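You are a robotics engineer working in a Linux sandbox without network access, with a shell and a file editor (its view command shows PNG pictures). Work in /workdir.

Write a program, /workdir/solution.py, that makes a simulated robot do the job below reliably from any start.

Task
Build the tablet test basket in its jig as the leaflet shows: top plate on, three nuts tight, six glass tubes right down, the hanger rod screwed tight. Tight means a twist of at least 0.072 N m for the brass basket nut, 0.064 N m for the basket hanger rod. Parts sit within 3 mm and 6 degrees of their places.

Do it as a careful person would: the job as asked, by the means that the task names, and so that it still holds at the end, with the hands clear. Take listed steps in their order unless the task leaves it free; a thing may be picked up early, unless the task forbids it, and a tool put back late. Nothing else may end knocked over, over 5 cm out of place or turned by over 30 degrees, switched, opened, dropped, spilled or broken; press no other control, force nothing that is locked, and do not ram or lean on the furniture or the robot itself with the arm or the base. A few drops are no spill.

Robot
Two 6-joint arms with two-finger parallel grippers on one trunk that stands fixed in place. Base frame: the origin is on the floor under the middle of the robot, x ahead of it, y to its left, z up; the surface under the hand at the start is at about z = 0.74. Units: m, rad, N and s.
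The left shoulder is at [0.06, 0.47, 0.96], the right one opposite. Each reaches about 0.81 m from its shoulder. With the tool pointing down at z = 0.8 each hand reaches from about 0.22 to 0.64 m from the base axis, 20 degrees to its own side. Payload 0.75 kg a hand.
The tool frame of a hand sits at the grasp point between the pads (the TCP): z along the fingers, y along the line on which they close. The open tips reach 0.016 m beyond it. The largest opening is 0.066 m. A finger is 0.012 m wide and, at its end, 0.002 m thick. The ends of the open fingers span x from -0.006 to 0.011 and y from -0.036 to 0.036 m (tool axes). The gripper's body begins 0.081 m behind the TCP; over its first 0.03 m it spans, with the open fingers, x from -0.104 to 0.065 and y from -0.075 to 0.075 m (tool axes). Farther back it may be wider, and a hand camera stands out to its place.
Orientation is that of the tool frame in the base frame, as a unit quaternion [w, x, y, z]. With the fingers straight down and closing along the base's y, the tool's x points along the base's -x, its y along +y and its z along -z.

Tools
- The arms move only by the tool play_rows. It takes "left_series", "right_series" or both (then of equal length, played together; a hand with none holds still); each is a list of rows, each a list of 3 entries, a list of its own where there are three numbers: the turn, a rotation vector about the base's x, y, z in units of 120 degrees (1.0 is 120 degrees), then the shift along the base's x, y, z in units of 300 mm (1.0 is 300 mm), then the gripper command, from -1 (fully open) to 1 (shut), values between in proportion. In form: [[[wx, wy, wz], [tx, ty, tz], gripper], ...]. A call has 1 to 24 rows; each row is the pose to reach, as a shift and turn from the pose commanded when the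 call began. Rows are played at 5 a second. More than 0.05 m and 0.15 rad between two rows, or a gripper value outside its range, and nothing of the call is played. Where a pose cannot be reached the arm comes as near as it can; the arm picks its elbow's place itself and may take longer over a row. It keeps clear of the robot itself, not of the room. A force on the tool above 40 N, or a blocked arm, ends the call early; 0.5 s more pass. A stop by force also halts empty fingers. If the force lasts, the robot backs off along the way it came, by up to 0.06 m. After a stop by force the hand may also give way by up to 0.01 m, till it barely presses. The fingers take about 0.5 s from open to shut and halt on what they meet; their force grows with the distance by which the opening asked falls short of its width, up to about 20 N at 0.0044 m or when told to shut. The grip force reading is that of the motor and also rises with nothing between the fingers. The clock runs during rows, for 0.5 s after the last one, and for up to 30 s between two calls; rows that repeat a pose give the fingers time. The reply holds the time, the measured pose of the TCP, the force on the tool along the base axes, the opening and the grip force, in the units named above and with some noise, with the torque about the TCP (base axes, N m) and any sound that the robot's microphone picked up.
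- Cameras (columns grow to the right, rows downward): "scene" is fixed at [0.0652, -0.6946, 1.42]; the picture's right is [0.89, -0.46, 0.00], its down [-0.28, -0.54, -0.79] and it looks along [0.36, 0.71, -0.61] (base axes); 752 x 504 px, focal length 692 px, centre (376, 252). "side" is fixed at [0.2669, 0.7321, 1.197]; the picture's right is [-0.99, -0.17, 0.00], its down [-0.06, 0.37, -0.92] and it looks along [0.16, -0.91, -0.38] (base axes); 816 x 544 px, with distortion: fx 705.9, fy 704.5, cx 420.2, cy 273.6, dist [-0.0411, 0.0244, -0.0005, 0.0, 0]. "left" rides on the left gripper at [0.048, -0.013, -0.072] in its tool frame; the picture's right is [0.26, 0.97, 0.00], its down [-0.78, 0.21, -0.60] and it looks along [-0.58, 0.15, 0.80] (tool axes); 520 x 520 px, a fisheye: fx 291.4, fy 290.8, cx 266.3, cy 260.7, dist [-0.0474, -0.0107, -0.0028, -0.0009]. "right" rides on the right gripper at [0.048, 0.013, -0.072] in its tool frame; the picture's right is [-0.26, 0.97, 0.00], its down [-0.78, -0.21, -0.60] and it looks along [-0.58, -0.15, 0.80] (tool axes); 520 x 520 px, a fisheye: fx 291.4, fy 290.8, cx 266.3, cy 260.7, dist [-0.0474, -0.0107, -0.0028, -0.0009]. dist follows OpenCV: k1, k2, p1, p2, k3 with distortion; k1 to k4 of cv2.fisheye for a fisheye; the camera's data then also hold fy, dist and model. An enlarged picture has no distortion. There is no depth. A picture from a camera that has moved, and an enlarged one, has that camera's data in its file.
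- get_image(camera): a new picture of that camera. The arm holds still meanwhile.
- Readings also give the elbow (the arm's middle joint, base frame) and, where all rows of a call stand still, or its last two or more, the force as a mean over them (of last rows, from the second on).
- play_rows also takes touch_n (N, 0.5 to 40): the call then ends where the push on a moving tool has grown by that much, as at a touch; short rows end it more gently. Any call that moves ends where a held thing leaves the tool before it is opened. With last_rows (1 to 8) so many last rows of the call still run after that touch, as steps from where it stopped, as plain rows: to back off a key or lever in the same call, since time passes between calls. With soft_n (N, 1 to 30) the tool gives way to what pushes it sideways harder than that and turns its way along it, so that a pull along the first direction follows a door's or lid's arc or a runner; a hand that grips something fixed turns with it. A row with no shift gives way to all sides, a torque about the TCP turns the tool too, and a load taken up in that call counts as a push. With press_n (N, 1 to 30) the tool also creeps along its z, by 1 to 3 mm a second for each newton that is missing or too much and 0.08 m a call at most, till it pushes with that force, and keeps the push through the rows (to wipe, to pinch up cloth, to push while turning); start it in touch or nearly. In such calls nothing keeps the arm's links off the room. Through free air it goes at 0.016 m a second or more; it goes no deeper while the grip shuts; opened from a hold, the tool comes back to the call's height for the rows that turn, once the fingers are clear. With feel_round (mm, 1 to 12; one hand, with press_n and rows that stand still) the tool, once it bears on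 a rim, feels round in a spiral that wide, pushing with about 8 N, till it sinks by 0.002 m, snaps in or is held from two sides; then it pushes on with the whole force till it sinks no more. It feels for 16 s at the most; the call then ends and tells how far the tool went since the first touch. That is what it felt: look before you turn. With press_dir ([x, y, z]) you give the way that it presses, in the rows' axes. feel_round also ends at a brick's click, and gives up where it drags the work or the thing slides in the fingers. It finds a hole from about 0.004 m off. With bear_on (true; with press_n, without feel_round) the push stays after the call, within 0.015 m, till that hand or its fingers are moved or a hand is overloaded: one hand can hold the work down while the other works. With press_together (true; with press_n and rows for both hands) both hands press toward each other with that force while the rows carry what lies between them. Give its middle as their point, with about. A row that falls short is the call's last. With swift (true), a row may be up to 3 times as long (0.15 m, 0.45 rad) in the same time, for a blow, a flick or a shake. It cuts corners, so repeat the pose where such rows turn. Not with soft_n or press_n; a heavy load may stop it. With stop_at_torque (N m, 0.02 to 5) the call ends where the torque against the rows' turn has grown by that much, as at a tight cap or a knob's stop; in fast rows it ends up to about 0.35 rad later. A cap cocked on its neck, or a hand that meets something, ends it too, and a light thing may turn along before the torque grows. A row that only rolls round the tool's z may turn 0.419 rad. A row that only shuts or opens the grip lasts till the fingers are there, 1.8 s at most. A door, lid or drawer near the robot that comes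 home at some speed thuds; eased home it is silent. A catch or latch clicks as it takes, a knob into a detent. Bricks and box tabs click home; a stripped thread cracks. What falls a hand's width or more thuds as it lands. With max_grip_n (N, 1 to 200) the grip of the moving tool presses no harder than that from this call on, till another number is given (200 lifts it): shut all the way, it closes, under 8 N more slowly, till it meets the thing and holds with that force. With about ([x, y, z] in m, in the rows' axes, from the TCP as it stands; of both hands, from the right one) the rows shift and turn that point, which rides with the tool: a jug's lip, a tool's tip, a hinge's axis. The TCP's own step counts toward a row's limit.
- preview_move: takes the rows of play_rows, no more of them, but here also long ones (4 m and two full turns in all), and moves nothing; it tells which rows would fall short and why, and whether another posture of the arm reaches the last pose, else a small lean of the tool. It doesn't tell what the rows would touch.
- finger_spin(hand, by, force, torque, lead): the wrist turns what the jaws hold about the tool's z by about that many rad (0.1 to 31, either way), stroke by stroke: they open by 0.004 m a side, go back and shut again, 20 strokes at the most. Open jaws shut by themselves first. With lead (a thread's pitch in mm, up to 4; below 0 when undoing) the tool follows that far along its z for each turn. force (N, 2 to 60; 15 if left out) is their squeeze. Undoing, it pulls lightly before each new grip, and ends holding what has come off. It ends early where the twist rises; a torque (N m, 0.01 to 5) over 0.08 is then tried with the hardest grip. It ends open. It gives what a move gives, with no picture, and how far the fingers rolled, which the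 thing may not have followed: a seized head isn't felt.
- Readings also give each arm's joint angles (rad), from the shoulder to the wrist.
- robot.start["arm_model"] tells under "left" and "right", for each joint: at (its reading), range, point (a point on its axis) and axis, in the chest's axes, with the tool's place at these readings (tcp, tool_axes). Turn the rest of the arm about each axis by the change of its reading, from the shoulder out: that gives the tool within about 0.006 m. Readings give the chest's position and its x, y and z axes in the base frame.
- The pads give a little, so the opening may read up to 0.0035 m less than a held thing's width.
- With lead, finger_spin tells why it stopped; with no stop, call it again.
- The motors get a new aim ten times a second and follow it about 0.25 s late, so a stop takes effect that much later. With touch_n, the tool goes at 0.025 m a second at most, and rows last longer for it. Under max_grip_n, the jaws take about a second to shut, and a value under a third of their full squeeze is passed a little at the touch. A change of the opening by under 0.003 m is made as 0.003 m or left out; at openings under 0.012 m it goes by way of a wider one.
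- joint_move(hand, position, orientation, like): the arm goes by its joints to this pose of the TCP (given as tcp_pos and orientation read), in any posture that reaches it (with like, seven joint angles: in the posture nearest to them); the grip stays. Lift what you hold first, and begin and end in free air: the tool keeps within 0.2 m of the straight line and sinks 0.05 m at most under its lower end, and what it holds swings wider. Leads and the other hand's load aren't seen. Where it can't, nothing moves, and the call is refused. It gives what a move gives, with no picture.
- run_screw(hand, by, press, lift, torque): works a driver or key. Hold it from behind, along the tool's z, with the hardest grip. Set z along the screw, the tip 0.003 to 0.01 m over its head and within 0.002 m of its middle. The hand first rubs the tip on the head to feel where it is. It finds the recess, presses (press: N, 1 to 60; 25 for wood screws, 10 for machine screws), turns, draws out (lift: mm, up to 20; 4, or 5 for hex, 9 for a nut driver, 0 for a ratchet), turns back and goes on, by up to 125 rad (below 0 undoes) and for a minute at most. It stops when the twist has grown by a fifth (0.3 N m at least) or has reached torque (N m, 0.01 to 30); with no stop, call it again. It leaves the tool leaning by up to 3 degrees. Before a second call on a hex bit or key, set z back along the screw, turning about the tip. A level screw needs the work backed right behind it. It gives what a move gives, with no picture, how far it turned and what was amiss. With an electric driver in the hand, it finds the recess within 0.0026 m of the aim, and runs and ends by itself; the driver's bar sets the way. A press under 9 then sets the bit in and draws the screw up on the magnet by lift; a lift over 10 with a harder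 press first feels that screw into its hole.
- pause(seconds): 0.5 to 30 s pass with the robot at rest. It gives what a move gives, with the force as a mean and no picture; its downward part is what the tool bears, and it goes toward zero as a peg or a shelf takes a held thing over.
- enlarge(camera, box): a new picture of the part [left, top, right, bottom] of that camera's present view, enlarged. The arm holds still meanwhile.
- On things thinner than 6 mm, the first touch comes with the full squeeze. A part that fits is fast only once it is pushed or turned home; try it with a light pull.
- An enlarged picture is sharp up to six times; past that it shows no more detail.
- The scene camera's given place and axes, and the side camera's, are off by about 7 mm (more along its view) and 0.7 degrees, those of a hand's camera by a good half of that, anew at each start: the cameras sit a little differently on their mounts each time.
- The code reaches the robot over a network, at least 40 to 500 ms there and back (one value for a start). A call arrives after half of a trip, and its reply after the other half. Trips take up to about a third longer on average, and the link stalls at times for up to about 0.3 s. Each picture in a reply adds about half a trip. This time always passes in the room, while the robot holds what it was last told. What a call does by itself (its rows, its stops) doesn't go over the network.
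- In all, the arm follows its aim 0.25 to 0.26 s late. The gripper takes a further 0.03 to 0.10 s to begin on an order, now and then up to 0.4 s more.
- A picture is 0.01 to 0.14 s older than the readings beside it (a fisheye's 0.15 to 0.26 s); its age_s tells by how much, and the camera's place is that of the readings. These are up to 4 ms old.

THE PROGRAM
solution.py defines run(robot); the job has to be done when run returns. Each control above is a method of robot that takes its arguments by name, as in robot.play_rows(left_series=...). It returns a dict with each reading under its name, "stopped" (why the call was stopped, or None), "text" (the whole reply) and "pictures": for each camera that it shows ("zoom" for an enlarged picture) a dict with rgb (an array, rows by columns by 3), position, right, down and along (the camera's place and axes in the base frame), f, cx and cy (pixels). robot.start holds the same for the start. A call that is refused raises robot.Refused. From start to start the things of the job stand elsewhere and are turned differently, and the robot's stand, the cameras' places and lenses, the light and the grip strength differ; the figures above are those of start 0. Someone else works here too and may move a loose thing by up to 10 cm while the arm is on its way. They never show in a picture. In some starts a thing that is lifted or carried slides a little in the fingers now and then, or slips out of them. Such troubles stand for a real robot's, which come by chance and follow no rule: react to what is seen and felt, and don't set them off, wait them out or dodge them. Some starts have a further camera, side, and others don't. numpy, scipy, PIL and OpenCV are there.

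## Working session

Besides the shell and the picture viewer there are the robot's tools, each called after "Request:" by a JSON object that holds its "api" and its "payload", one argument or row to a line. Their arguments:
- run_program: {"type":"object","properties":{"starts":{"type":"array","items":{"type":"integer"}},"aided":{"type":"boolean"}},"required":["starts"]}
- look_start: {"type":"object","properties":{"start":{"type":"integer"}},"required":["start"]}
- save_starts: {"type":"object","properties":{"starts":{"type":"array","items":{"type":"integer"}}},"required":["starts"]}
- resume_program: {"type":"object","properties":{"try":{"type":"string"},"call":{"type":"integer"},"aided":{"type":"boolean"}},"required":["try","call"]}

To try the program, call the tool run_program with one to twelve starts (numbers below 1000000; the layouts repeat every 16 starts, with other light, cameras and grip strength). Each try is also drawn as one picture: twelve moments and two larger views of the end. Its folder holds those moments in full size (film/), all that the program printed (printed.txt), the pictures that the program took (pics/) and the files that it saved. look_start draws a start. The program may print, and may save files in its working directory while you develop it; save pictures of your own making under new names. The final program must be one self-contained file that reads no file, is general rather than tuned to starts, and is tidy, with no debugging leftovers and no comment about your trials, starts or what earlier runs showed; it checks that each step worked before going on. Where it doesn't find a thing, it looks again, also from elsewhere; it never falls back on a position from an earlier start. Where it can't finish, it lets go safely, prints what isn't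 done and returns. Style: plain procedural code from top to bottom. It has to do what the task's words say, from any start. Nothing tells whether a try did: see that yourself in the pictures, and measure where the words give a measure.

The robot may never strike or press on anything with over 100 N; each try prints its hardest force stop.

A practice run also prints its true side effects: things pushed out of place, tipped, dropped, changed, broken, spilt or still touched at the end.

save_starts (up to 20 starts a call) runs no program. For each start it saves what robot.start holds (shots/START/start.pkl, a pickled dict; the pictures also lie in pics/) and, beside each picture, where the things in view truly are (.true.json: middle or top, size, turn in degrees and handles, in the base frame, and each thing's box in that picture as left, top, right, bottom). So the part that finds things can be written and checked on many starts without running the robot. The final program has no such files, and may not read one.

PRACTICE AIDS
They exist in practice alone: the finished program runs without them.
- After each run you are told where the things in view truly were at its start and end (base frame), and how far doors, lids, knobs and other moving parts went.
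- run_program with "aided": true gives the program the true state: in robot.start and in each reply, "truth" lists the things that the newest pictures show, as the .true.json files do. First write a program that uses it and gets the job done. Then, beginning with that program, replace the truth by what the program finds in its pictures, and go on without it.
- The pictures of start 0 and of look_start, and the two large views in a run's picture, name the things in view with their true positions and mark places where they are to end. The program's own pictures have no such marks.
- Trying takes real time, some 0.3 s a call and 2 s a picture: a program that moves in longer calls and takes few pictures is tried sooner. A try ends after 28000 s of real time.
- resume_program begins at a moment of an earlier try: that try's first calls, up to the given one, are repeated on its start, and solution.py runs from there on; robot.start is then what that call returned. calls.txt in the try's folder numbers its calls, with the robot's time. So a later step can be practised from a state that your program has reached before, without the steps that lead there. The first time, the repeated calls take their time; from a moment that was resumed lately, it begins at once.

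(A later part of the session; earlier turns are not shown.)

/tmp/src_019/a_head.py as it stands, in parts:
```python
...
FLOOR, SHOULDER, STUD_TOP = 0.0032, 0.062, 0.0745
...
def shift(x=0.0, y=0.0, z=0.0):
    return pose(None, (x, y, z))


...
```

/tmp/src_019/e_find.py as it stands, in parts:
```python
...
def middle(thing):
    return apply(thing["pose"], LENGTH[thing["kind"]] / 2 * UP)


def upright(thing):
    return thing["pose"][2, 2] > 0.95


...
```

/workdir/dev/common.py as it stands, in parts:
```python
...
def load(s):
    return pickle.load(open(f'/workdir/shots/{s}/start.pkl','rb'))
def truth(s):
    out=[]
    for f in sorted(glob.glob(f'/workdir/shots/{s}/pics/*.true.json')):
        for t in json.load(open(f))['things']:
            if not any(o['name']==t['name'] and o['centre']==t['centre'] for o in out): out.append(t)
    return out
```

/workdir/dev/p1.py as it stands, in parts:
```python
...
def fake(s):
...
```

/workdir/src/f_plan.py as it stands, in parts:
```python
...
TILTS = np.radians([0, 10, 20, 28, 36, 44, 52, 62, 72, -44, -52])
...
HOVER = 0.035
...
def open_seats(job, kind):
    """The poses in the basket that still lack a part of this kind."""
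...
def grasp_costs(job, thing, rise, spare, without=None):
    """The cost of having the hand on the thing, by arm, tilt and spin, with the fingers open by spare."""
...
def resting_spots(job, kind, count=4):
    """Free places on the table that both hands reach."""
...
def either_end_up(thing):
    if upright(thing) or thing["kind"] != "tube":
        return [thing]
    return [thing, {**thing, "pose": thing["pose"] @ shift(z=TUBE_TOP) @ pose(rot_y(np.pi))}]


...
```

```bash
cd /workdir; cat src/g_hand.py src/h_screw.py src/i_run.py
```

```text
# ---------------------------------------------------------------- taking a part

def bystanders(job, thing=None):
    return job["basket"] + [other for other in job["loose"] if other is not thing]


def ball_round(thing):
    return middle(thing), np.hypot(RADIUS[thing["kind"]], LENGTH[thing["kind"]] / 2) + 0.012


def find_again(job, arm, thing):
    """The thing's pose as the hovering hand sees it, or None if it is no longer there."""
    views, others, best = [look_at(arm, *ball_round(thing))], bystanders(job, thing), (CONVINCING[thing["kind"]], None)
    for turn in (0, np.pi / 3) if thing["kind"] == "plate" else (0,):
        guess = {**thing, "pose": thing["pose"] @ pose(rot_z(turn))}
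        guess = moved([guess], scan(views, [guess], others, [np.eye(4)], 0.007, 0.001))[0]
        move, share = match(views, [guess], others, freedom(guess, 0.002), 0.0015)
        if share > best[0]:
            best = (share, move @ guess["pose"])
    return best[1]


def in_hand(arm):
    return moved([arm["held"]], located(arm))[0]


def tool_for(arm, place):
    """The tool's pose that brings the held part to this place."""
    return place @ inverse(arm["held"]["pose"])


def still_held(arm):
    return -0.0045 < arm["width"] - GRIP_WIDTH[arm["held"]["kind"]] < 0.003


def measure_held(job, arm, view):
    """Find how the part sits in the fingers, also after it has slid or swung between them."""
    thing, tool = in_hand(arm), located(arm)
    kind, axis = thing["kind"], thing["pose"][:3, 2]
    across = unit(np.cross(tool[:3, 1], axis))
    pivot = pose(np.stack([across, np.cross(axis, across), axis], 1), apply(thing["pose"], GRIP_HEIGHT[kind] * UP))
    spread = [0.01, 0.04, 0.03 * (kind == "plate"), 0.002, 0.0007, 0.001]
    slides = [shift(z=z) @ pose(rot_y(angle)) for z in (0, -0.003, -0.006) for angle in np.radians(np.arange(-15, 16, 3))]
    fits = []
    for first in (np.eye(4), scan([view], [thing], job["basket"], slides, 0.002, 0.001, pivot)):
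        move, share = match([view], moved([thing], first), job["basket"], spread, 0.002, first @ pivot)
        fits.append((share - 0.05 * len(fits), move @ first))
    share, move = max(fits, key=lambda result: result[0])
    if share > CONVINCING[kind]:
        arm["held"]["pose"] = inverse(tool) @ move @ thing["pose"]
    return share > CONVINCING[kind]


def fetch(job, plan):
    """Pick the planned part up. Returns "held", "replan" if it lies a little otherwise, or "lost"."""
    arm, thing = plan["arm"], plan["thing"]
    end_up = inverse(thing["pose"]) @ plan["version"]["pose"]
    opening = GRIP_WIDTH[thing["kind"]] + 0.012
    make_way(job, arm)
    planned = hold_on(plan["version"], plan["take"], plan["tilt"])
    if not travel(job, arm, shift(z=HOVER) @ planned, opening):
        return "lost"
    seen = find_again(job, arm, thing)
    if seen is None:
        return "lost"
    thing["pose"] = seen
    part = {**thing, "pose": seen @ end_up}
    tool = hold_on(part, plan["take"], plan["tilt"])
    if length(tool[:3, 3] - planned[:3, 3]) > 0.005 or length(rotvec(tool @ inverse(planned))) > 0.15:
        return "replan"
    glide(arm, shift(z=0.6 * HOVER) @ tool, hold=0)
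    if not glide(arm, tool) or not settle(arm, tool, PAD, 0.0015, 0.0015):
        return "lost"
    to_part = inverse(located(arm)) @ part["pose"]
    set_fingers(arm, 0)
    arm["held"] = {"kind": thing["kind"], "pose": shift(y=-apply(to_part, GRIP_HEIGHT[thing["kind"]] * UP)[1]) @ to_part}
    if not still_held(arm):
        return "lost"
    job["loose"] = [other for other in job["loose"] if other is not thing]
    if glide(arm, shift(z=HOVER) @ tool) and still_held(arm) and measure_held(job, arm, look_at(arm, *ball_round(in_hand(arm)))):
        return "held"
    return "lost"


def miss(arm, tool, point):
    return apply(located(arm), point) - apply(tool, point)


def settle(arm, tool, point, sideways, upward=0.002):
    """Aim again until this point of the tool is where the pose has it."""
    for attempt in range(6):
        off = miss(arm, tool, point)
        if length(off[:2]) < sideways * (1 + 0.2 * attempt) and abs(off[2]) < upward * (1 + 0.2 * attempt):
            return True
        glide(arm, tool, hold=0)
    return False


# ---------------------------------------------------------------- setting a part down

THREAD = {"nut": 0.0042, "rod": 0.0042}
ENTRY = {"plate": LEAD_IN["plate"], "nut": LEAD_IN["nut"], "rod": LEAD_IN["rod"], "tube": SHOULDER + PLATE_TOP - FLOOR}


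def basket_move(job, views, pivot, also=()):
    """How the jig and its plate are displaced in these pictures, or None if they don't show."""
    move, share = match(views, job["basket"][:2], job["basket"][2:] + list(also), [0.006] * 3 + [0.002] * 3, 0.003, pivot)
    return move if share > 0.3 else None


def basket_views(job, arm, thing):
    wide = look_at(arm, job["basket"][0]["pose"][:3, 3] + 0.05 * UP, 0.07)
    return [wide] if thing["kind"] == "plate" else [wide, look_at(arm, *ball_round(thing))]


def sight_seat(job, arm, seat):
    """Take basket and held part from the same place. Returns the seat's pose as this hand sees it, or None."""
    views = basket_views(job, arm, in_hand(arm))
    move = basket_move(job, views, seat, [in_hand(arm)]) if measure_held(job, arm, views[-1]) else None
    return None if move is None else move @ seat


def inspect(job, arm, thing):
    """The pose in which a part that was let go sits on the basket, or None if it isn't there."""
    views = basket_views(job, arm, thing)
    move = basket_move(job, views, thing["pose"], [thing])
    if move is None:
        return None
    spread = [0.02, 0.02, 0.02 * (thing["kind"] == "plate"), 0.002, 0.002, 0.002]
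    fits = [(*match(views, moved([thing], move @ shift(z=z)), moved(job["basket"], move), spread, 0.002), z) for z in (0, 0.004)]
    better, share, z = max(fits, key=lambda result: result[1])
    return inverse(move) @ better @ move @ shift(z=z) @ thing["pose"] if share > 0.7 * CONVINCING[thing["kind"]] else None


def lower(arm, seat, height, step=0.004):
    """Bring the held part to this height over its seat. Returns how far it stayed above that."""
    glide(arm, tool_for(arm, seat @ shift(z=height)), step)
    return (inverse(seat) @ in_hand(arm)["pose"])[2, 3] - height


def line_up(arm, seat, height, step=0.004):
    lower(arm, seat, height, step)
    return settle(arm, tool_for(arm, seat @ shift(z=height)), arm["held"]["pose"][:3, 3], 0.0007, 0.0015)


def let_go(arm, spare=0.005):
    set_fingers(arm, GRIP_WIDTH[arm["held"]["kind"]] + spare)
    arm["held"] = None
    glide(arm, shift(z=0.022) @ located(arm), 0.006)


def through_hole(job, seat):
    """A tube's seat, leaning so that it passes through the middle of the plate's hole."""
    holes = apply(job["basket"][1]["pose"], [[*socket, PLATE_TOP / 2] for socket in SOCKETS]) - seat[:3, 3]
    return pose(swing(UP, min(holes, key=length)) @ seat[:3, :3], seat[:3, 3])


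def enter(job, arm, seat, seen, early):
    """One try at bringing the held part from above its seat down into it."""
    kind = arm["held"]["kind"]
    line_up(arm, seen, ENTRY[kind] + 0.0035)
    if kind in THREAD:
        lower(arm, seen, THREAD[kind] - 0.002, 0.003)
    elif lower(arm, seen, ENTRY[kind] - 0.007) > 0.004:
        return False
    elif kind == "plate":
        lower(arm, seen, -0.001)
    else:
        for _ in range(3):
            line_up(arm, seen, 0.011, 0.008)
            if lower(arm, seen, early - 0.001, 0.003) + early - 0.001 < 0.005:
                return True
        return False
    seen = sight_seat(job, arm, seat)
    if seen is None:
        return False
    foot = (inverse(seen) @ in_hand(arm)["pose"])[:3, 3]
    return length(foot[:2]) < (0.0013 if kind in THREAD else 0.0025) and foot[2] < THREAD.get(kind, 0.002) + 0.0012


def insert(job, plan):
    """Put the held part into its seat and let go. True if it is seen to be there."""
    arm, kind = plan["arm"], plan["thing"]["kind"]
    seat = through_hole(job, plan["goal"]) if kind == "tube" else plan["goal"]
    above = seat @ shift(z=LEAD_IN[kind] + 0.008)
    travel(job, arm, tool_for(arm, above))
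    for _ in range(5):
        seen = sight_seat(job, arm, seat) if still_held(arm) else None
        if seen is None:
            return False
        if enter(job, arm, seat, seen, plan["early"]):
            break
        lower(arm, seen, LEAD_IN[kind] + 0.008, 0.008)
    else:
        return False
    let_go(arm)
    thing = {"kind": kind, "pose": seat @ shift(z=THREAD.get(kind, 0))}
    sits = inspect(job, arm, thing)
    if sits is None or length(middle({**thing, "pose": sits}) - middle(thing)) > 0.0035:
        return False
    if kind == "plate":
        thing["pose"] = pose(rot_z(heading(sits[:, 0])), [*sits[:2, 3], seat[2, 3]])
    job["basket"].append(thing)
    return True


def stand_on_table(job, arm, place):
    """Set the held part down on the table."""
    travel(job, arm, tool_for(arm, shift(z=0.02) @ place))
    if not still_held(arm) or not measure_held(job, arm, look_at(arm, *ball_round(in_hand(arm)))):
        return False
    glide(arm, tool_for(arm, shift(z=0.008) @ place))
    glide(arm, tool_for(arm, shift(z=-0.002) @ place), 0.003)
    thing = in_hand(arm)
    let_go(arm, 0.012)
    job["loose"].append({**thing, "pose": pose(place[:3, :3], [*thing["pose"][:2, 3], place[2, 3]])})
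    return True


# ---------------------------------------------------------------- screwing

PITCH = 0.0007
TWIST = 0.1
STROKE_SPARE = 0.008
BEAR_DOWN = 0.0015


def plan_strokes(job, thing, seat):
    """The arm, tilt and range of spins with which the thing is best screwed down, or None."""
    rest = {**job, "basket": [other for other in job["basket"] if other is not thing]}
    costs = grasp_costs(rest, {**thing, "pose": seat}, 0.015, STROKE_SPARE)
    step, best = SPINS[1], (np.inf, None)
    for arm, tilt, first in np.ndindex(costs.shape):
        for count in range(3, 28):
            worst = costs[arm, tilt].take(range(first, first + count + 1), mode="wrap").max()
            if worst == np.inf:
                break
            cost = 14 / (count * step) + 0.4 * worst
            if cost < best[0]:
                best = (cost, (job["arms"][arm], TILTS[tilt], (first + count) * step, first * step))
    return best[1]


def sweep(arm, thing, tilt, start, end, step):
    """The joints that carry the fingers round the thing from one (spin, height) to another."""
    count = int(abs(end[0] - start[0]) / step) + 1
    return [joints_for(arm, hold_on(moved([thing], shift(z=z))[0], spin, tilt)) for spin, z in np.linspace(start, end, count + 1)[1:]]


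def regrip(arm, thing, tilt, start, end):
    """Open, swing to the other spin and shut. True if the fingers are then on the thing."""
    wide = grip_for(GRIP_WIDTH[thing["kind"]] + STROKE_SPARE)
    commands = commands_for(arm, sweep(arm, thing, tilt, start, end, 0.41 / (1 + 1.5 * abs(np.sin(tilt)))), arm["q"])
    steps = [(arm["command"], wide)] + [(command, wide) for command in commands + commands[-1:] * 2] + [(commands[-1], 1)]
    return play(arm, steps, swift=True) and abs(arm["width"] - GRIP_WIDTH[thing["kind"]]) < 0.004


def turn(arm, thing, tilt, start, end, step):
    """Turn the gripped thing. Returns the spin that the fingers got to, and whether the twist stopped them."""
    free = follow(arm, sweep(arm, thing, tilt, start, end, step), swift=step > 0.12, stop_at_torque=TWIST)
    now = heading((inverse(thing["pose"]) @ located(arm))[:3, 1]) - np.pi / 2
    between_ends = (start[0] + end[0]) / 2
    return between_ends + wrap(now - between_ends), not free and "torque" in arm["stopped"]


def screw_down(job, thing):
    """Screw a part that sits on its thread down till it is tight."""
    kind, height = thing["kind"], THREAD[thing["kind"]]
    seat = pose(None, thing["pose"][:3, 3] - height * UP)
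    strokes = plan_strokes(job, thing, seat)
    if strokes is None:
        return False
    arm, tilt, first, last = strokes
    spin = (first + last) / 2
    make_way(job, arm)
    travel(job, arm, shift(z=height + 0.02) @ hold_on({**thing, "pose": seat}, spin, tilt), GRIP_WIDTH[kind] + STROKE_SPARE)
    move = basket_move(job, basket_views(job, arm, thing), seat)
    if move is None:
        return False
    axis = {"kind": kind, "pose": pose(None, apply(move, seat[:3, 3]))}
    glide(arm, shift(z=height) @ hold_on(axis, spin, tilt))
    stops = 0
    for _ in range(int(60 / (first - last)) + 6):
        grip_at = first if stops == 0 else first - (first - last) / 2 * (stops % 2)
        if not regrip(arm, axis, tilt, (spin, height), (grip_at, height)):
            break
        goal = last if stops == 0 else max(last, grip_at - 0.7)
        step = 0.05 if stops else (0.3 if height > 0.0012 else 0.2) / (1 + 1.5 * abs(np.sin(tilt)))
        sink = PITCH * (grip_at - goal) / (2 * np.pi)
        spin, stopped = turn(arm, axis, tilt, (grip_at, height - BEAR_DOWN), (goal, max(height - sink, 0) - BEAR_DOWN), step)
        height = max(height - PITCH * (grip_at - spin) / (2 * np.pi), 0)
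        stops = stops + 1 if stopped else 0
        if stops == 3:
            break
    arm["held"] = axis
    let_go(arm, STROKE_SPARE)
    job["basket"] = [other for other in job["basket"] if other is not thing]
    sits = inspect(job, arm, {**thing, "pose": seat})
    job["basket"].append(thing)
    thing["pose"] = seat
    thing["tight"] = stops == 3 and sits is not None and sits[2, 3] - seat[2, 3] < 0.002
    return thing["tight"]


# ---------------------------------------------------------------- the job

def prepare(job):
    for arm in job["arms"]:
        jump(arm, backward(arm["hand"], resting_place(arm)))
    for arm in job["arms"]:
        if not calibrate_arm(job, arm):
            return False
        if arm is job["arms"][0]:
            anchor_room(job, arm)
            go_high(arm, resting_place(arm))
    survey(job)
    return True


def free_hand(job, arm):
    """After a setback: set down what the hand still holds, and lift it clear."""
    if arm["held"] and still_held(arm):
        spots = resting_spots(job, arm["held"]["kind"])
        place = pose(rot_z(heading(in_hand(arm)["pose"][:, 0])), spots[0][:3, 3])
        stand_on_table(job, arm, place)
    arm["held"] = None
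    set_fingers(arm, min(arm["width"] + 0.008, FULL_OPENING))
    glide(arm, shift(z=0.03) @ located(arm))


def move_one(job, kind):
    """Make one move with a part of this kind. False if the table has to be looked at again."""
    plan = plan_move(job, kind)
    if plan is None:
        return False
    arm, outcome = plan["arm"], fetch(job, plan)
    if outcome == "replan" or outcome == "held" and (insert(job, plan) if plan["final"] else stand_on_table(job, arm, plan["goal"])):
        return True
    free_hand(job, arm)
    return False


def fit_all(job, kind):
    setbacks = 0
    for _ in range(8 * NEEDED[kind] + 8):
        for thing in fitted(job, kind):
            if kind in THREAD and not thing.get("tight") and not screw_down(job, thing):
                return False
        if len(fitted(job, kind)) == NEEDED[kind] or setbacks > 4:
            break
        if not move_one(job, kind):
            setbacks += 1
            survey(job)
    return len(fitted(job, kind)) == NEEDED[kind]


def run(robot):
    job = {"arms": [new_arm(robot, hand) for hand in HANDS], "basket": [], "loose": [], "surveys": 0,
           "free": np.zeros(MAP_SIZE[::-1], np.float32)}
    done = prepare(job) and all(fit_all(job, kind) for kind in NEEDED)
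    make_way(job, None)
    print("The basket is built." if done else "Not done.")
```

```bash
cd /workdir; cat dev/wrap.py dev/tr.py dev/full.py dev/build.py dev/p1.py dev/sm.py dev/ov.py dev/common.py dev/lib.py; cat /tmp/f.sh
```

```text
# ================= development wrapper =================
import pickle, time, os, traceback
np.set_printoptions(precision=2, suppress=True, linewidth=200)
DEV = {"n": 0, "log": [], "views": [], "time": 0, "verbose": False, "last": None}
def brief(r):
    return " / ".join(l for l in r["text"].split("\n") if l.strip() and not l.startswith(("left_", "right_", "chest", "time")))[:500]
class Proxy:
    def __init__(self, robot):
        self._r = robot; self.start = robot.start; self.Refused = robot.Refused; DEV["last"] = robot.start
    def __getattr__(self, name):
        f = getattr(self._r, name)
        def call(**kw):
            try:
                r = f(**kw)
            except self.Refused as e:
                say("  ! REFUSED", name, e); raise
            DEV["n"] += 1; DEV["time"] = r.get("time", DEV["time"])
            if "left_tcp_pos" in r: DEV["last"] = r
            if r.get("truth"): DEV["truth"] = r["truth"]
            small = {k: v for k, v in r.items() if k != "pictures"}
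            DEV["log"].append((DEV["n"], name, {k: v for k, v in kw.items() if not k.endswith("series")}, small))
            t = r.get("text", "").lower()
            if r.get("stopped") or "out of reach" in t or name == "finger_spin" or "feel_round" in kw or "sound" in t or "heard" in t:
                say("  !", name, r.get("stopped") or brief(r))
            return r
        return call
def say(*a):
    with open("dev.txt", "a") as f: print("[%d %.0fs cpu%.0f]" % (DEV["n"], DEV["time"], time.process_time()), *a, file=f)
_snap = snap
def snap(arm, box, *a):
    v = _snap(arm, box, *a); v["n"] = DEV["n"]; v["side"] = len(v["image"])
    DEV["views"].append({**{k: x for k, x in v.items() if k not in ("image", "slopes", "clear")}, "mount": arm["mount"], "hand": arm["hand"], "tag": DEV.get("tag"),
                         "held": arm["held"] and dict(arm["held"]), "tool": located(arm), "things": [dict(t) for t in DEV["job"]["basket"] + DEV["job"]["loose"]] if "job" in DEV else []})
    return v
def six(T, at=None):
    p = T[:3, 3] if at is None else apply(T, at) - at
    return np.r_[p * 1e3, np.degrees(rotvec(T))]
_add_fix = add_fix
def add_fix(job, arm, view, seen):
    if DEV["verbose"]: say(arm["hand"], "fix", len(arm["fixes"]), six(inverse(job["basket"][0]["pose"]) @ seen))
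    _add_fix(job, arm, view, seen)
_follow = follow
def follow(arm, path, *a, **k):
    ok = _follow(arm, path, *a, **k)
    DEV["log"].append((DEV["n"], "follow", arm["hand"], (path[-1], arm["q"].copy(), arm["command"].copy(), arm["way"].copy(), len(path), arm["held"] is not None)))
    return ok
_match = match
def match(views, things, others, spread, reach, pivot=None):
    move, share = _match(views, things, others, spread, reach, pivot)
    if DEV["verbose"]:
        p = things[0]["pose"] if pivot is None else pivot
        say("    match", things[0]["kind"], len(things), "share %.2f" % share, six(move, p[:3, 3]))
    if len(views) <= 2: DEV["log"].append((DEV["n"], "match", [v.get("n") for v in views], (moved(things, move), [dict(o) for o in others], share)))
    return move, share
_survey = survey
def survey(job):
    v, DEV["verbose"] = DEV["verbose"], False
    ok = _survey(job); DEV["verbose"] = v
    say("survey", ok, " ".join("%s(%.0f,%.0f%s)" % (t["kind"], *(middle(t)[:2] * 1e3), "" if upright(t) else ",lying") for t in job["loose"]))
    return ok
def strip(job):
    return {**job, "arms": [{**a, "robot": None} for a in job["arms"]]}
def save(job, name="", extra=None):
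    pickle.dump((DEV["n"], strip(job), extra), open("job_%d.pkl" % DEV["n"], "wb")); say("SAVED", name)
def restore(robot, run, n):
    DEV["n"], job, extra = pickle.load(open("/workdir/runs/%s/job_%d.pkl" % (run, n), "rb"))
    for a in job["arms"]:
        a["robot"] = robot
        if a["hand"] + "_tcp_pos" in robot.start:
            old = a["q"]; take_reading(a, robot.start); say("restored", a["hand"], (a["q"] - old) * 1e3)
    DEV["job"] = job
    return job, extra
def status(arm, tag="", frame=None):
    T = located(arm) if not arm["held"] else in_hand(arm)["pose"]
    say(tag, arm["hand"], six(T if frame is None else inverse(frame) @ T), "w %.1f" % (arm["width"] * 1e3), "g", DEV["last"][arm["hand"] + "_grasp_force"], "F", arm["force"], "M", arm["torque"])
def tell_truth(*names):
    say("   truth", [(t["name"].split()[-1], t["centre"], t["yaw"], t["tilt"], {k: v for k, v in t.items() if k not in ("name", "centre", "yaw", "tilt", "size", "box", "foot_top_z")}) for t in DEV.get("truth", []) if any(n in t["name"] for n in names)])
def run(robot):
    try:
        main(Proxy(robot))
    except Exception:
        say(traceback.format_exc()); print(traceback.format_exc())
    say("END")
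    pickle.dump((DEV["log"], DEV["views"]), open("log.pkl", "wb"))
# tracing of the main functions
def _trace(name, after=None, before=None):
    f = globals()[name]
    def g(*a, **k):
        if before: before(*a, **k)
        r = f(*a, **k)
        if after: after(r, *a, **k)
        return r
    globals()[name] = g
def tell_plan(p, job, kind):
    if p is None: say("PLAN", kind, "NONE"); return
    say("PLAN", kind, p["arm"]["hand"], "final" if p["final"] else "relay", "tilt %.0f cost %.1f" % (np.degrees(p["tilt"]), p["cost"]), "from", np.round(middle(p["thing"]) * 1e3), "to", np.round(p["goal"][:3, 3] * 1e3), p.get("early"))
def near_truth(kind):
    name = {"nut": "nut", "rod": "hanger rod", "tube": "glass", "plate": "top plate"}[kind]
    return [(t["centre"], t["yaw"], t["tilt"]) for t in DEV["last"].get("truth", DEV.get("truth", [])) if name in t["name"] and t["centre"][2] > (0.79 if kind == "tube" else 0.81)]
def shares(k):
    return ["%.2f" % l[3][2] for l in DEV["log"][-8:] if l[1] == "match"][-k:]
def checkpoint(job, *a):
    DEV["job"] = job
    if DEV["log"] and [l for l in DEV["log"] if l[1] in ("play_rows", "enlarge", "joint_move")]: save(job)
_trace("plan_move", tell_plan)
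_trace("prepare", before=lambda job: DEV.update(job=job))
_trace("move_one", lambda r, job, kind: say("move_one", r), checkpoint)
_trace("screw_down", lambda r, job, thing: say("screw_down", r, near_truth(thing["kind"])), checkpoint)
_trace("find_again", lambda r, job, arm, thing: say("  find_again", None if r is None else six(r @ inverse(thing["pose"]), middle(thing)), shares(2 if thing["kind"] == "plate" else 1)))
_trace("fetch", lambda r, job, plan: say("  fetch", r, "w %.1f" % (plan["arm"]["width"] * 1e3), "g", DEV["last"][plan["arm"]["hand"] + "_grasp_force"]))
_trace("measure_held", lambda r, job, arm, view: say("    held", r, six(inverse(DEV["old"]) @ arm["held"]["pose"]), shares(2)), lambda job, arm, view: DEV.update(old=arm["held"]["pose"]))
_trace("sight_seat", lambda r, job, arm, seat: say("    seat", None if r is None else (six(inverse(seat) @ r), "part", six(inverse(r) @ in_hand(arm)["pose"])), shares(1)))
_trace("lower", lambda r, arm, seat, height, *a: status(arm, "    lower %.1f" % (height * 1e3), seat))
_trace("settle", lambda r, arm, tool, point, *a: say("    settle", r, miss(arm, tool, point) * 1e3))
_trace("enter", lambda r, job, arm, *a: say("  enter", r, near_truth(arm["held"]["kind"])))
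_trace("inspect", lambda r, job, arm, thing: say("  inspect", None if r is None else six(inverse(thing["pose"]) @ r), shares(3), near_truth(thing["kind"])))
_trace("plan_strokes", lambda r, *a: say("STROKES", r and (r[0]["hand"], np.degrees(r[1:]))))
def _tell_stroke(r, arm, thing, tilt, start, end, *a):
    off = miss(arm, hold_on(moved([thing], shift(z=end[1]))[0], r[0] if a else end[0], tilt), PAD) * 1e3
    say("    turn" if a else "    regrip", (round(start[0] - r[0], 2), r[1]) if a else r, "h %.1f" % (end[1] * 1e3), off, "w %.1f" % (arm["width"] * 1e3), "F", arm["force"], "Mz %.2f roll %.2f" % (arm["torque"][2], arm["torque"] @ located(arm)[:3, 2]), near_truth(thing["kind"]) if a else "")
_trace("regrip", _tell_stroke); _trace("turn", _tell_stroke)
_trace("calibrate_arm", lambda r, job, arm: say("calibrated", arm["hand"], r, len(arm["fixes"])))
def main(robot):
    real_run(robot)
import sys,glob
src=''.join(open(f).read() for f in sorted(glob.glob('/workdir/src/*.py')))
if len(sys.argv)>1:
    src=src.replace('\ndef run(robot):','\ndef real_run(robot):')+open('/workdir/dev/wrap.py').read()+'\n'+''.join(open('/workdir/dev/'+f).read() for f in sys.argv[1:])
open('/workdir/solution.py','w').write(src); compile(src,'solution','exec'); print(src.count('\n'),'lines')
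exec(open('lib.py').read())
# planner check on true layouts
def fake(s):
    jigc=[t for t in common.truth(s) if t['name']=='basket frame'][0]['centre']; jig={'kind':'jig','pose':shift(jigc[0],jigc[1],0.756)}
    loose=[]
    for k,c,tilt,yaw in true_things(s,jig):
        if k=='stand': continue
        if tilt<10: P=pose(rot_z(np.radians(yaw+90)),c)
        else: P=shift(*c)@lying(np.radians({0:-179,2:0,4:0,10:90,14:0,1:72,9:-90}[s] if s in(1,9) else yaw+90),np.radians(90-tilt))
        loose.append({'kind':k,'pose':P@shift(z=-LENGTH[k]/2)})
    free=np.ones(MAP_SIZE[::-1],np.uint8)
    def box(c,hx,hy,yaw): cv2.fillConvexPoly(free,np.round((np.array([c[:2]+rot_z(yaw)[:2,:2]@[a*hx,b*hy] for a,b in((1,1),(1,-1),(-1,-1),(-1,1))])-MAP_LOW)/MAP_STEP).astype(int),0)
    box(np.array(jigc),0.064,0.064,0); box(np.array(jigc),0.012,0.09,0); box(np.array([0.17,0]),0.04,1,0)
    for t in common.truth(s):
        if 'board' in t['name']: box(np.array(t['centre']),0.08,0.058,np.radians(t['yaw']))
        if 'stand' in t['name']: box(np.array(t['centre']),0.026,0.026,0)
    return {'arms':[{'hand':h,'error':np.zeros(15)} for h in HANDS],'basket':[jig],'loose':loose,'free':cv2.distanceTransform(free,cv2.DIST_L2,5)*MAP_STEP}
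if __name__=='__main__':
  for s in map(int,sys.argv[1:]):
    job=fake(s); out=[]; t=time.time()
    for kind,n in NEEDED.items():
        while len(fitted(job,kind))<n:
            p=plan_move(job,kind)
            if p is None: out.append(kind+':NONE'); break
            out.append('%s%s%s t%d c%.0f%s'%(kind[0],'' if p['final'] else '~',p['arm']['hand'][0].upper(),round(np.degrees(p['tilt'])),p['cost'],''))
            job['loose']=[x for x in job['loose'] if x is not p['thing']]
            job['basket' if p['final'] else 'loose'].append({'kind':kind,'pose':p['goal']})
            if len(out)>25: break
    print(s,'%.0fs'%(time.time()-t),' | '.join(out),flush=True)
import sys,re
# compact summary of dev.txt
for run in sys.argv[1:]:
    print('==',run); out=[]; n=0
    for l in open('/workdir/runs/%s/dev.txt'%run):
        m=re.match(r'\[(\d+) (\d+)s cpu\d+\] +(.*)',l)
        if not m: out.append('\n'+l.rstrip()[:150]); continue
        c,t,x=m.groups()
        if x.startswith('PLAN'):
            w=x.split(); out.append('\n%s@%s '%(c,t)+(' '.join([w[1],w[2][0].upper(),w[3],'t'+w[5],'c'+w[7]]) if len(w)>3 else x))
        elif x.startswith('STROKES'): out.append('\n%s@%s '%(c,t)+re.sub(r'array|[\[\]\(\)\']|\. *',' ',x)); n=0
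        elif x.startswith('turn'): n+=1; out.append('S' if 'True' in x[:40] else '.') ; continue
        elif x.startswith('regrip False'): out.append('REGRIP!')
        elif x.startswith('fetch') and not x.startswith('fetch held'): out.append(' '+' '.join(x.split()[:4]))
        elif x.startswith('find_again None'): out.append(' notseen')
        elif x.startswith('held False') or x.startswith('seat None') or x.startswith('inspect None'): out.append(' '+' '.join(x.split()[:2]))
        elif x.startswith('enter'): out.append(' e'+x.split()[1][0])
        elif x.startswith('move_one False'): out.append(' FAIL')
        elif x.startswith('screw_down'): out.append(' '+x.split()[1])
        elif x.startswith('survey'): out.append('\n%s@%s survey %s %d'%(c,t,x.split()[1],x.count('(')))
        elif x.startswith('!') and 'torque grew' not in x: out.append(' !'+x[2:90])
        elif x.startswith(('END','Trace','NOTE')): out.append('\n%s@%s '%(c,t)+x[:200])
    print(''.join(out).strip())
exec(open('lib.py').read())
# usage: ov.py out run:n[:raw] ...   draws view n with the matches made on it
ims=[]
for a in sys.argv[2:]:
    run,n,*raw=a.split(':'); log,views=views_of(run); n=int(n)
    v=load_view([v for v in views if v['n']==n][0]); k=720/len(v['image']); im=draw(v,k=k)
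    ms=[l[3] for l in log if l[1]=='match' and n in l[2]]
    if not raw:
        for kind in {m[0][0]['kind'] for m in ms}:
            m=max([m for m in ms if m[0][0]['kind']==kind],key=lambda m:m[2])
            draw(v,outline(v,m[0],m[1]),k,im,(0,0,255) if kind!='jig' else (255,0,0),20)
    cv2.putText(im,a,(5,20),0,0.6,(0,255,255),2); ims.append(cv2.resize(im,(720,720)))
while len(ims)%min(3,len(ims)): ims.append(0*ims[0])
c=min(3,len(ims))
cv2.imwrite(sys.argv[1],np.vstack([np.hstack(ims[i:i+c]) for i in range(0,len(ims),c)]))
import pickle, json, glob, os, numpy as np, cv2
def load(s):
    return pickle.load(open(f'/workdir/shots/{s}/start.pkl','rb'))
def truth(s):
    out=[]
    for f in sorted(glob.glob(f'/workdir/shots/{s}/pics/*.true.json')):
        for t in json.load(open(f))['things']:
            if not any(o['name']==t['name'] and o['centre']==t['centre'] for o in out): out.append(t)
    return out
import glob,pickle,time,sys,json
exec(''.join(open(f).read() for f in sorted(glob.glob('/workdir/src/*.py'))))
from mont import montage
import common
np.set_printoptions(precision=2,suppress=True,linewidth=200)
def six(T,at=None):
    p=T[:3,3] if at is None else apply(T,at)-at
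    return np.r_[p*1e3,np.degrees(rotvec(T))]
def prep(rgb,side=None): return cv2.GaussianBlur(cv2.resize(np.sqrt(rgb.astype(np.float32)/255),(side or len(rgb),)*2,interpolation=cv2.INTER_AREA),(0,0),0.7)
def views_of(run):
    log,views=pickle.load(open(f'/workdir/runs/{run}/log.pkl','rb'))
    fs=sorted(glob.glob(f'/workdir/runs/{run}/pics/*_zoom.png'),key=lambda f:int(f.split('/')[-1].split('_')[0]))
    for v,f in zip(views[::-1],fs[::-1]): v['file']=f
    return log,views
def load_view(v):
    v={**v,'image':prep(cv2.imread(v['file'])[:,:,::-1],v.get('side')),'slopes':{}}

    v['clear']=clear_of_fingers(v,v['mount'],v['image'].shape[:2]); return v
def true_things(s,jig):
    T=common.truth(s%16); F=[t for t in T if t['name']=='basket frame'][0]['centre']; M=jig['pose']@shift(-F[0],-F[1],-0.756)
    K={'basket top plate':'plate','glass basket tube':'tube','brass basket nut':'nut','basket hanger rod':'rod','hanger stand':'stand'}
    return [(K[t['name']],apply(M,t['centre']),t['tilt'],t['yaw']) for t in T if t['name'] in K]
def job_of(run,name): return pickle.load(open(f'/workdir/runs/{run}/job_{name}.pkl','rb'))[1]
def draw(view,edges=None,k=2,im=None,col=(0,0,255),r=18):
    if im is None: im=cv2.resize((255*np.clip(view['image'][:,:,::-1],0,1)**1.5).astype('uint8'),None,fx=k,fy=k,interpolation=cv2.INTER_CUBIC)
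    if edges is not None and len(edges):
        for p in pixels(view,edges[:,0]):
            if np.abs(p).max()<5000: cv2.circle(im,(int(((p[0]+0.5)*k-0.5)*16),int(((p[1]+0.5)*k-0.5)*16)),r,col,-1,cv2.LINE_AA,4)
    return im
f () 
{ 
    awk -v a=$2 -v b=$3 '{n=substr($1,2)+0; if(n>=a&&n<=b) print}' $1/dev.txt | grep -v SAVED | sed -E 's/ cpu[0-9]+//; s/array//g; s/ +/ /g; s/ M \[.*//; s/w [0-9.]+ g [0-9.]+//' | cut -c1-${4:-150}
}
```

View /workdir/start0/pics/000_scene.png

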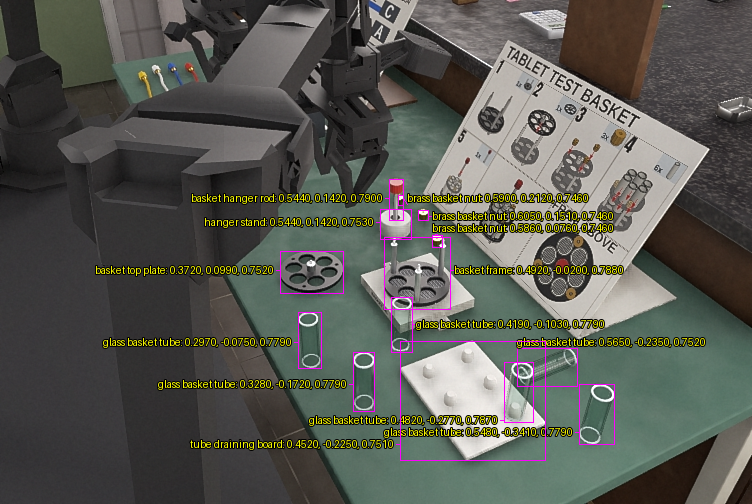

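```bash
cd /workdir/dev; cat > p2.py <<'EOF'
exec(open('p1.py').read().split("if __name__")[0])
for s in map(int,sys.argv[1:]):
    job=fake(s)
    ly=[t for t in job['loose'] if t['kind']=='tube' and not upright(t)][0]
    job['loose']=[t for t in job['loose'] if t is ly or t['kind']=='rod']
    jig=job['basket'][0]['pose']
    job['basket'].append({'kind':'plate','pose':jig@shift(z=SHOULDER)})
    for st in open_seats(job,'nut'): job['basket'].append({'kind':'nut','pose':st})
    print('==',s,'jig',jig[:2,3],'tube',middle(ly),ly['pose'][:3,2],[(t['centre'],t['yaw']) for t in common.truth(s) if 'board' in t['name']])
    print('tilts',np.degrees(TILTS))
    for v in either_end_up(ly):
        c=grasp_costs(job,v,HOVER,0.012,ly)
        print('pick',v['pose'][:3,2]);print(c.min(2))
    for sp in resting_spots(job,'tube'):
        c=grasp_costs(job,{'kind':'tube','pose':sp},HOVER,0.012)
        print('spot',sp[:2,3]);print(c.min(2))
EOF
python3 p2.py 1 4 9 10 14 0 2
```

```text
== 1 jig [0.44 0.13] tube [0.39 0.04 0.76] [0.3  0.92 0.24] [([0.408, -0.087, 0.751], -104.0)]
tilts [  0.  10.  20.  28.  36.  44.  52.  62.  72. -44. -52.]
pick [0.3  0.92 0.24]
[[inf inf inf inf inf inf inf inf inf inf inf]
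 [inf inf inf inf inf inf inf inf inf inf inf]]
pick [-0.3  -0.92 -0.24]
[[inf inf inf inf inf inf inf inf inf inf inf]
 [inf inf inf inf inf inf inf inf inf inf inf]]
spot [ 0.27 -0.  ]
[[0.01 0.1  0.32 0.66 1.27 1.96 2.44 3.1  4.18 1.42 2.08]
 [0.01 0.1  0.33 0.67 1.32 1.97 2.46 3.12 4.44 1.38 1.85]]
spot [0.3  0.04]
[[0.   0.06 0.24 0.47 1.36 2.03 2.82 4.41 5.31 1.66 2.14]
 [0.08 0.06 0.24 0.48 0.99 1.87 2.4  3.13 4.67 1.52 1.97]]
spot [ 0.31 -0.03]
[[0.11 0.06 0.24 0.47 0.82 1.86 2.39 3.11 4.79 1.77 2.27]
 [0.   0.06 0.24 0.47 1.31 1.99 2.47 3.12 4.65 1.38 1.83]]
spot [ 0.27 -0.06]
[[0.41 0.09 0.3  0.58 1.05 1.84 2.39 3.13 4.08 1.56 2.11]
 [0.01 0.12 0.38 0.8  1.56 2.07 2.55 3.17 4.63 1.25 1.72]]
== 4 jig [0.44 0.08] tube [ 0.47 -0.15  0.75] [-0.96  0.28  0.  ] [([0.361, -0.134, 0.751], -106.0)]
tilts [  0.  10.  20.  28.  36.  44.  52.  62.  72. -44. -52.]
pick [-0.96  0.28  0.  ]
[[inf inf inf inf inf inf inf inf inf inf inf]
 [inf inf inf inf inf inf inf inf inf inf inf]]
pick [ 0.96 -0.28 -0.  ]
[[inf inf inf inf inf inf inf inf inf inf inf]
 [inf inf inf inf inf inf inf inf inf inf inf]]
spot [ 0.27 -0.  ]
[[0.01 0.1  0.32 0.66 1.27 1.96 2.44 3.1  4.39 1.63 2.08]
 [0.01 0.1  0.33 0.67 1.32 1.97 2.46 3.12 4.6  1.38 1.85]]
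spot [0.33 0.01]
[[0.   0.06 0.24 0.47 1.18 1.93 3.1  4.71 5.64 1.65 2.43]
 [0.   0.06 0.24 0.47 0.95 1.9  2.42 3.12 4.65 1.48 1.94]]
spot [0.27 0.06]
[[0.01 0.12 0.37 0.78 1.54 2.06 2.61 3.61 4.44 1.46 1.9 ]
 [0.12 0.09 0.3  0.59 1.08 1.86 2.37 3.27 4.1  1.51 1.95]]
spot [ 0.27 -0.06]
[[0.41 0.09 0.3  0.58 1.05 1.84 2.39 3.13 4.29 1.56 2.  ]
 [0.01 0.12 0.38 0.8  1.56 2.07 2.55 3.17 4.63 1.25 1.72]]
== 9 jig [0.49 0.03] tube [ 0.48 -0.11  0.76] [ 0.   -0.99  0.14] [([0.506, -0.218, 0.751], -93.0)]
tilts [  0.  10.  20.  28.  36.  44.  52.  62.  72. -44. -52.]
pick [ 0.   -0.99  0.14]
[[inf inf inf inf inf inf inf inf inf inf inf]
 [inf inf inf inf inf inf inf inf inf inf inf]]
pick [-0.    0.99 -0.14]
[[inf inf inf inf inf inf inf inf inf inf inf]
 [inf inf inf inf inf inf inf inf inf inf inf]]
spot [ 0.27 -0.  ]
[[0.01 0.1  0.32 0.66 1.27 1.96 2.44 3.1  4.02 1.42 1.86]
 [0.01 0.1  0.33 0.67 1.32 1.97 2.46 3.12 3.83 1.38 1.85]]
spot [ 0.33 -0.  ]
[[0.   0.06 0.24 0.47 0.95 1.9  2.47 3.53 4.43 1.55 1.99]
 [0.   0.06 0.24 0.47 1.15 1.92 2.41 3.24 4.03 1.45 1.9 ]]
spot [0.3  0.04]
[[0.   0.06 0.24 0.47 1.36 2.01 2.49 3.14 3.91 1.42 1.86]
 [0.08 0.06 0.24 0.48 0.99 1.87 2.4  3.13 3.9  1.53 1.97]]
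spot [ 0.3  -0.05]
[[0.32 0.06 0.24 0.47 0.79 1.85 2.38 3.11 4.03 1.59 2.03]
 [0.   0.06 0.24 0.47 1.42 2.02 2.5  3.15 3.85 1.33 1.78]]
== 10 jig [0.44 0.13] tube [0.53 0.08 0.75] [ 0. -1.  0.] [([0.466, -0.059, 0.751], -85.0)]
tilts [  0.  10.  20.  28.  36.  44.  52.  62.  72. -44. -52.]
pick [ 0. -1.  0.]
[[inf inf inf inf inf inf inf inf inf inf inf]
 [inf inf inf inf inf inf inf inf inf inf inf]]
pick [-0.  1. -0.]
[[inf inf inf inf inf inf inf inf inf inf inf]
 [inf inf inf inf inf inf inf inf inf inf inf]]
spot [ 0.27 -0.  ]
[[0.01 0.1  0.32 0.66 1.27 1.96 2.44 3.1  3.91 1.42 1.86]
 [0.01 0.1  0.33 0.67 1.32 1.97 2.46 3.12 3.83 1.38 1.85]]
spot [ 0.33 -0.  ]
[[0.   0.06 0.24 0.47 0.95 1.9  2.95 4.71 5.65 1.84 2.5 ]
 [0.   0.06 0.24 0.47 1.15 1.92 2.41 3.1  4.36 1.45 1.9 ]]
spot [0.3  0.04]
[[0.   0.06 0.24 0.47 1.36 2.03 2.82 4.41 5.31 1.66 2.14]
 [0.08 0.06 0.24 0.48 0.99 1.87 2.4  3.13 3.9  1.52 1.97]]
spot [ 0.3  -0.05]
[[0.32 0.06 0.24 0.47 0.79 1.85 2.38 3.11 4.03 1.54 1.98]
 [0.   0.06 0.24 0.47 1.42 2.02 2.5  3.15 3.93 1.33 1.78]]
== 14 jig [0.49 0.08] tube [ 0.33 -0.24  0.75] [0.87 0.5  0.  ] [([0.393, -0.145, 0.751], -60.0)]
tilts [  0.  10.  20.  28.  36.  44.  52.  62.  72. -44. -52.]
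pick [0.87 0.5  0.  ]
[[inf inf inf inf inf inf inf inf inf inf inf]
 [inf inf inf inf inf inf inf inf inf inf inf]]
pick [-0.87 -0.5  -0.  ]
[[inf inf inf inf inf inf inf inf inf inf inf]
 [inf inf inf inf inf inf inf inf inf inf inf]]
spot [ 0.27 -0.  ]
[[0.01 0.1  0.32 0.66 1.27 1.96 2.44 3.1  3.91 1.42 1.86]
 [0.01 0.1  0.33 0.67 1.32 1.97 2.46 3.12 3.87 1.38 1.85]]
spot [ 0.33 -0.  ]
[[0.   0.06 0.24 0.47 0.95 1.9  2.54 3.39 4.45 1.6  2.04]
 [0.   0.06 0.24 0.47 1.15 1.92 2.41 3.1  4.68 1.45 1.9 ]]
spot [0.3  0.04]
[[0.   0.06 0.24 0.47 1.36 2.01 2.49 3.14 4.01 1.46 1.9 ]
 [0.08 0.06 0.24 0.48 0.99 1.87 2.4  3.13 3.9  1.52 1.97]]
spot [ 0.27 -0.06]
[[0.41 0.09 0.3  0.58 1.05 1.84 2.39 3.13 3.92 1.56 2.  ]
 [0.01 0.12 0.38 0.8  1.56 2.07 2.55 3.17 4.63 1.25 1.72]]
== 0 jig [ 0.49 -0.02] tube [ 0.56 -0.23  0.75] [ 1.   -0.02  0.  ] [([0.452, -0.225, 0.751], -90.0)]
tilts [  0.  10.  20.  28.  36.  44.  52.  62.  72. -44. -52.]
pick [ 1.   -0.02  0.  ]
[[inf inf inf inf inf inf inf inf inf inf inf]
 [inf inf inf inf inf inf inf inf inf inf inf]]
pick [-1.    0.02 -0.  ]
[[inf inf inf inf inf inf inf inf inf inf inf]
 [inf inf inf inf inf inf inf inf 4.7 inf inf]]
spot [ 0.27 -0.  ]
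[[0.01 0.1  0.32 0.66 1.27 1.96 2.44 3.1  3.91 1.42 1.86]
 [0.01 0.1  0.33 0.67 1.32 1.97 2.46 3.12 3.92 1.38 1.85]]
spot [ 0.33 -0.  ]
[[0.   0.06 0.24 0.47 0.95 1.9  2.4  3.27 4.1  1.46 1.93]
 [0.   0.06 0.24 0.47 1.15 1.92 2.44 3.48 4.37 1.49 1.93]]
spot [0.3  0.04]
[[0.   0.06 0.24 0.47 1.36 2.01 2.49 3.14 3.83 1.34 1.81]
 [0.08 0.06 0.24 0.48 0.99 1.87 2.4  3.13 4.04 1.58 2.02]]
spot [ 0.3  -0.05]
[[0.32 0.06 0.24 0.47 0.79 1.85 2.38 3.11 3.88 1.54 1.98]
 [0.   0.06 0.24 0.47 1.42 2.02 2.5  3.15 3.85 1.37 1.81]]
== 2 jig [0.44 0.13] tube [ 0.29 -0.22  0.75] [-1.  0.  0.] [([0.36, -0.102, 0.751], -90.0)]
tilts [  0.  10.  20.  28.  36.  44.  52.  62.  72. -44. -52.]
pick [-1.  0.  0.]
[[inf inf inf inf inf inf inf inf inf inf inf]
 [inf inf inf inf inf inf inf inf inf inf inf]]
pick [ 1. -0. -0.]
[[ inf  inf  inf  inf  inf  inf  inf  inf  inf  inf  inf]
 [ inf  inf  inf  inf  inf  inf  inf  inf 3.13  inf  inf]]
spot [0.27 0.01]
[[0.01 0.1  0.33 0.68 1.34 1.98 2.47 3.13 3.93 1.37 1.86]
 [0.01 0.1  0.32 0.65 1.25 1.95 2.43 3.1  4.67 1.43 1.87]]
spot [0.31 0.04]
[[0.   0.06 0.24 0.47 1.33 2.   2.97 4.82 5.7  1.45 2.26]
 [0.23 0.06 0.24 0.47 0.79 1.85 2.38 3.1  4.63 1.53 1.97]]
spot [0.27 0.07]
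[[0.01 0.12 0.38 0.81 1.57 2.08 2.6  3.47 4.56 1.27 1.95]
 [0.67 0.09 0.29 0.58 1.04 1.83 2.38 3.12 4.34 1.56 2.  ]]
spot [ 0.25 -0.05]
[[0.24 0.36 0.56 0.84 1.28 1.88 2.4  3.1  3.98 1.51 1.95]
 [0.21 0.43 0.68 1.01 1.54 2.06 2.54 3.16 4.63 1.26 1.74]]
```

```bash
cd /workdir; python3 - <<'EOF'
import pickle,json
s=pickle.load(open('shots/0/start.pkl','rb'))
print(json.dumps(s['arm_model']['left'])[:2500])
EOF
ls runs | tail -30; ls shots
```

```text
{"at": [1.04912, 0.23928, 0.0, 1.22871, -0.00052, 1.68704, 1.04772], "range": [[-3.05433, 3.05433], [-1.81514, 1.22173], [0.0, 0.0], [0.03491, 3.10669], [-3.05433, 3.05433], [-1.8326, 2.19911], [-3.05433, 3.05433]], "point": [[0.06, 0.47, -0.048], [0.06, 0.47, 0.0], [0.06, 0.47, 0.0], [0.1243, 0.3582, 0.2773], [0.2234, 0.1857, 0.2978], [0.273, 0.0994, 0.3081], [0.2723, 0.1007, 0.2034]], "axis": [[0.0, 0.0, -1.0], [0.867, 0.4983, 0.0], [0.0, 0.0, 0.0], [0.867, 0.4983, 0.0], [-0.4957, 0.8624, -0.1025], [0.867, 0.4983, 0.0004], [0.0063, -0.0119, 0.9999]], "slides": [false, false, false, false, false, false, false], "tcp": [0.2718, 0.1018, 0.1084], "tool_axes": [[-1.0, 0.0006, 0.0055], [0.0007, 0.9999, 0.0119], [-0.0055, 0.0119, -0.9999]]}
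008_start0
008_start1
008_start4
008_start5
009_start5
010_start5
011_start5
012_start0
012_start1
012_start10
012_start13
012_start6
012_start9
013_start0
013_start1
013_start5
014_start5
015_start5
016_start5
017_start5
018_start5
019_start12
019_start13
019_start3
019_start5
019_start6
019_start7
020_start3
020_start7
021_start3
0
1
10
11
12
13
14
15
2
3
4
5
6
7
8
9
```

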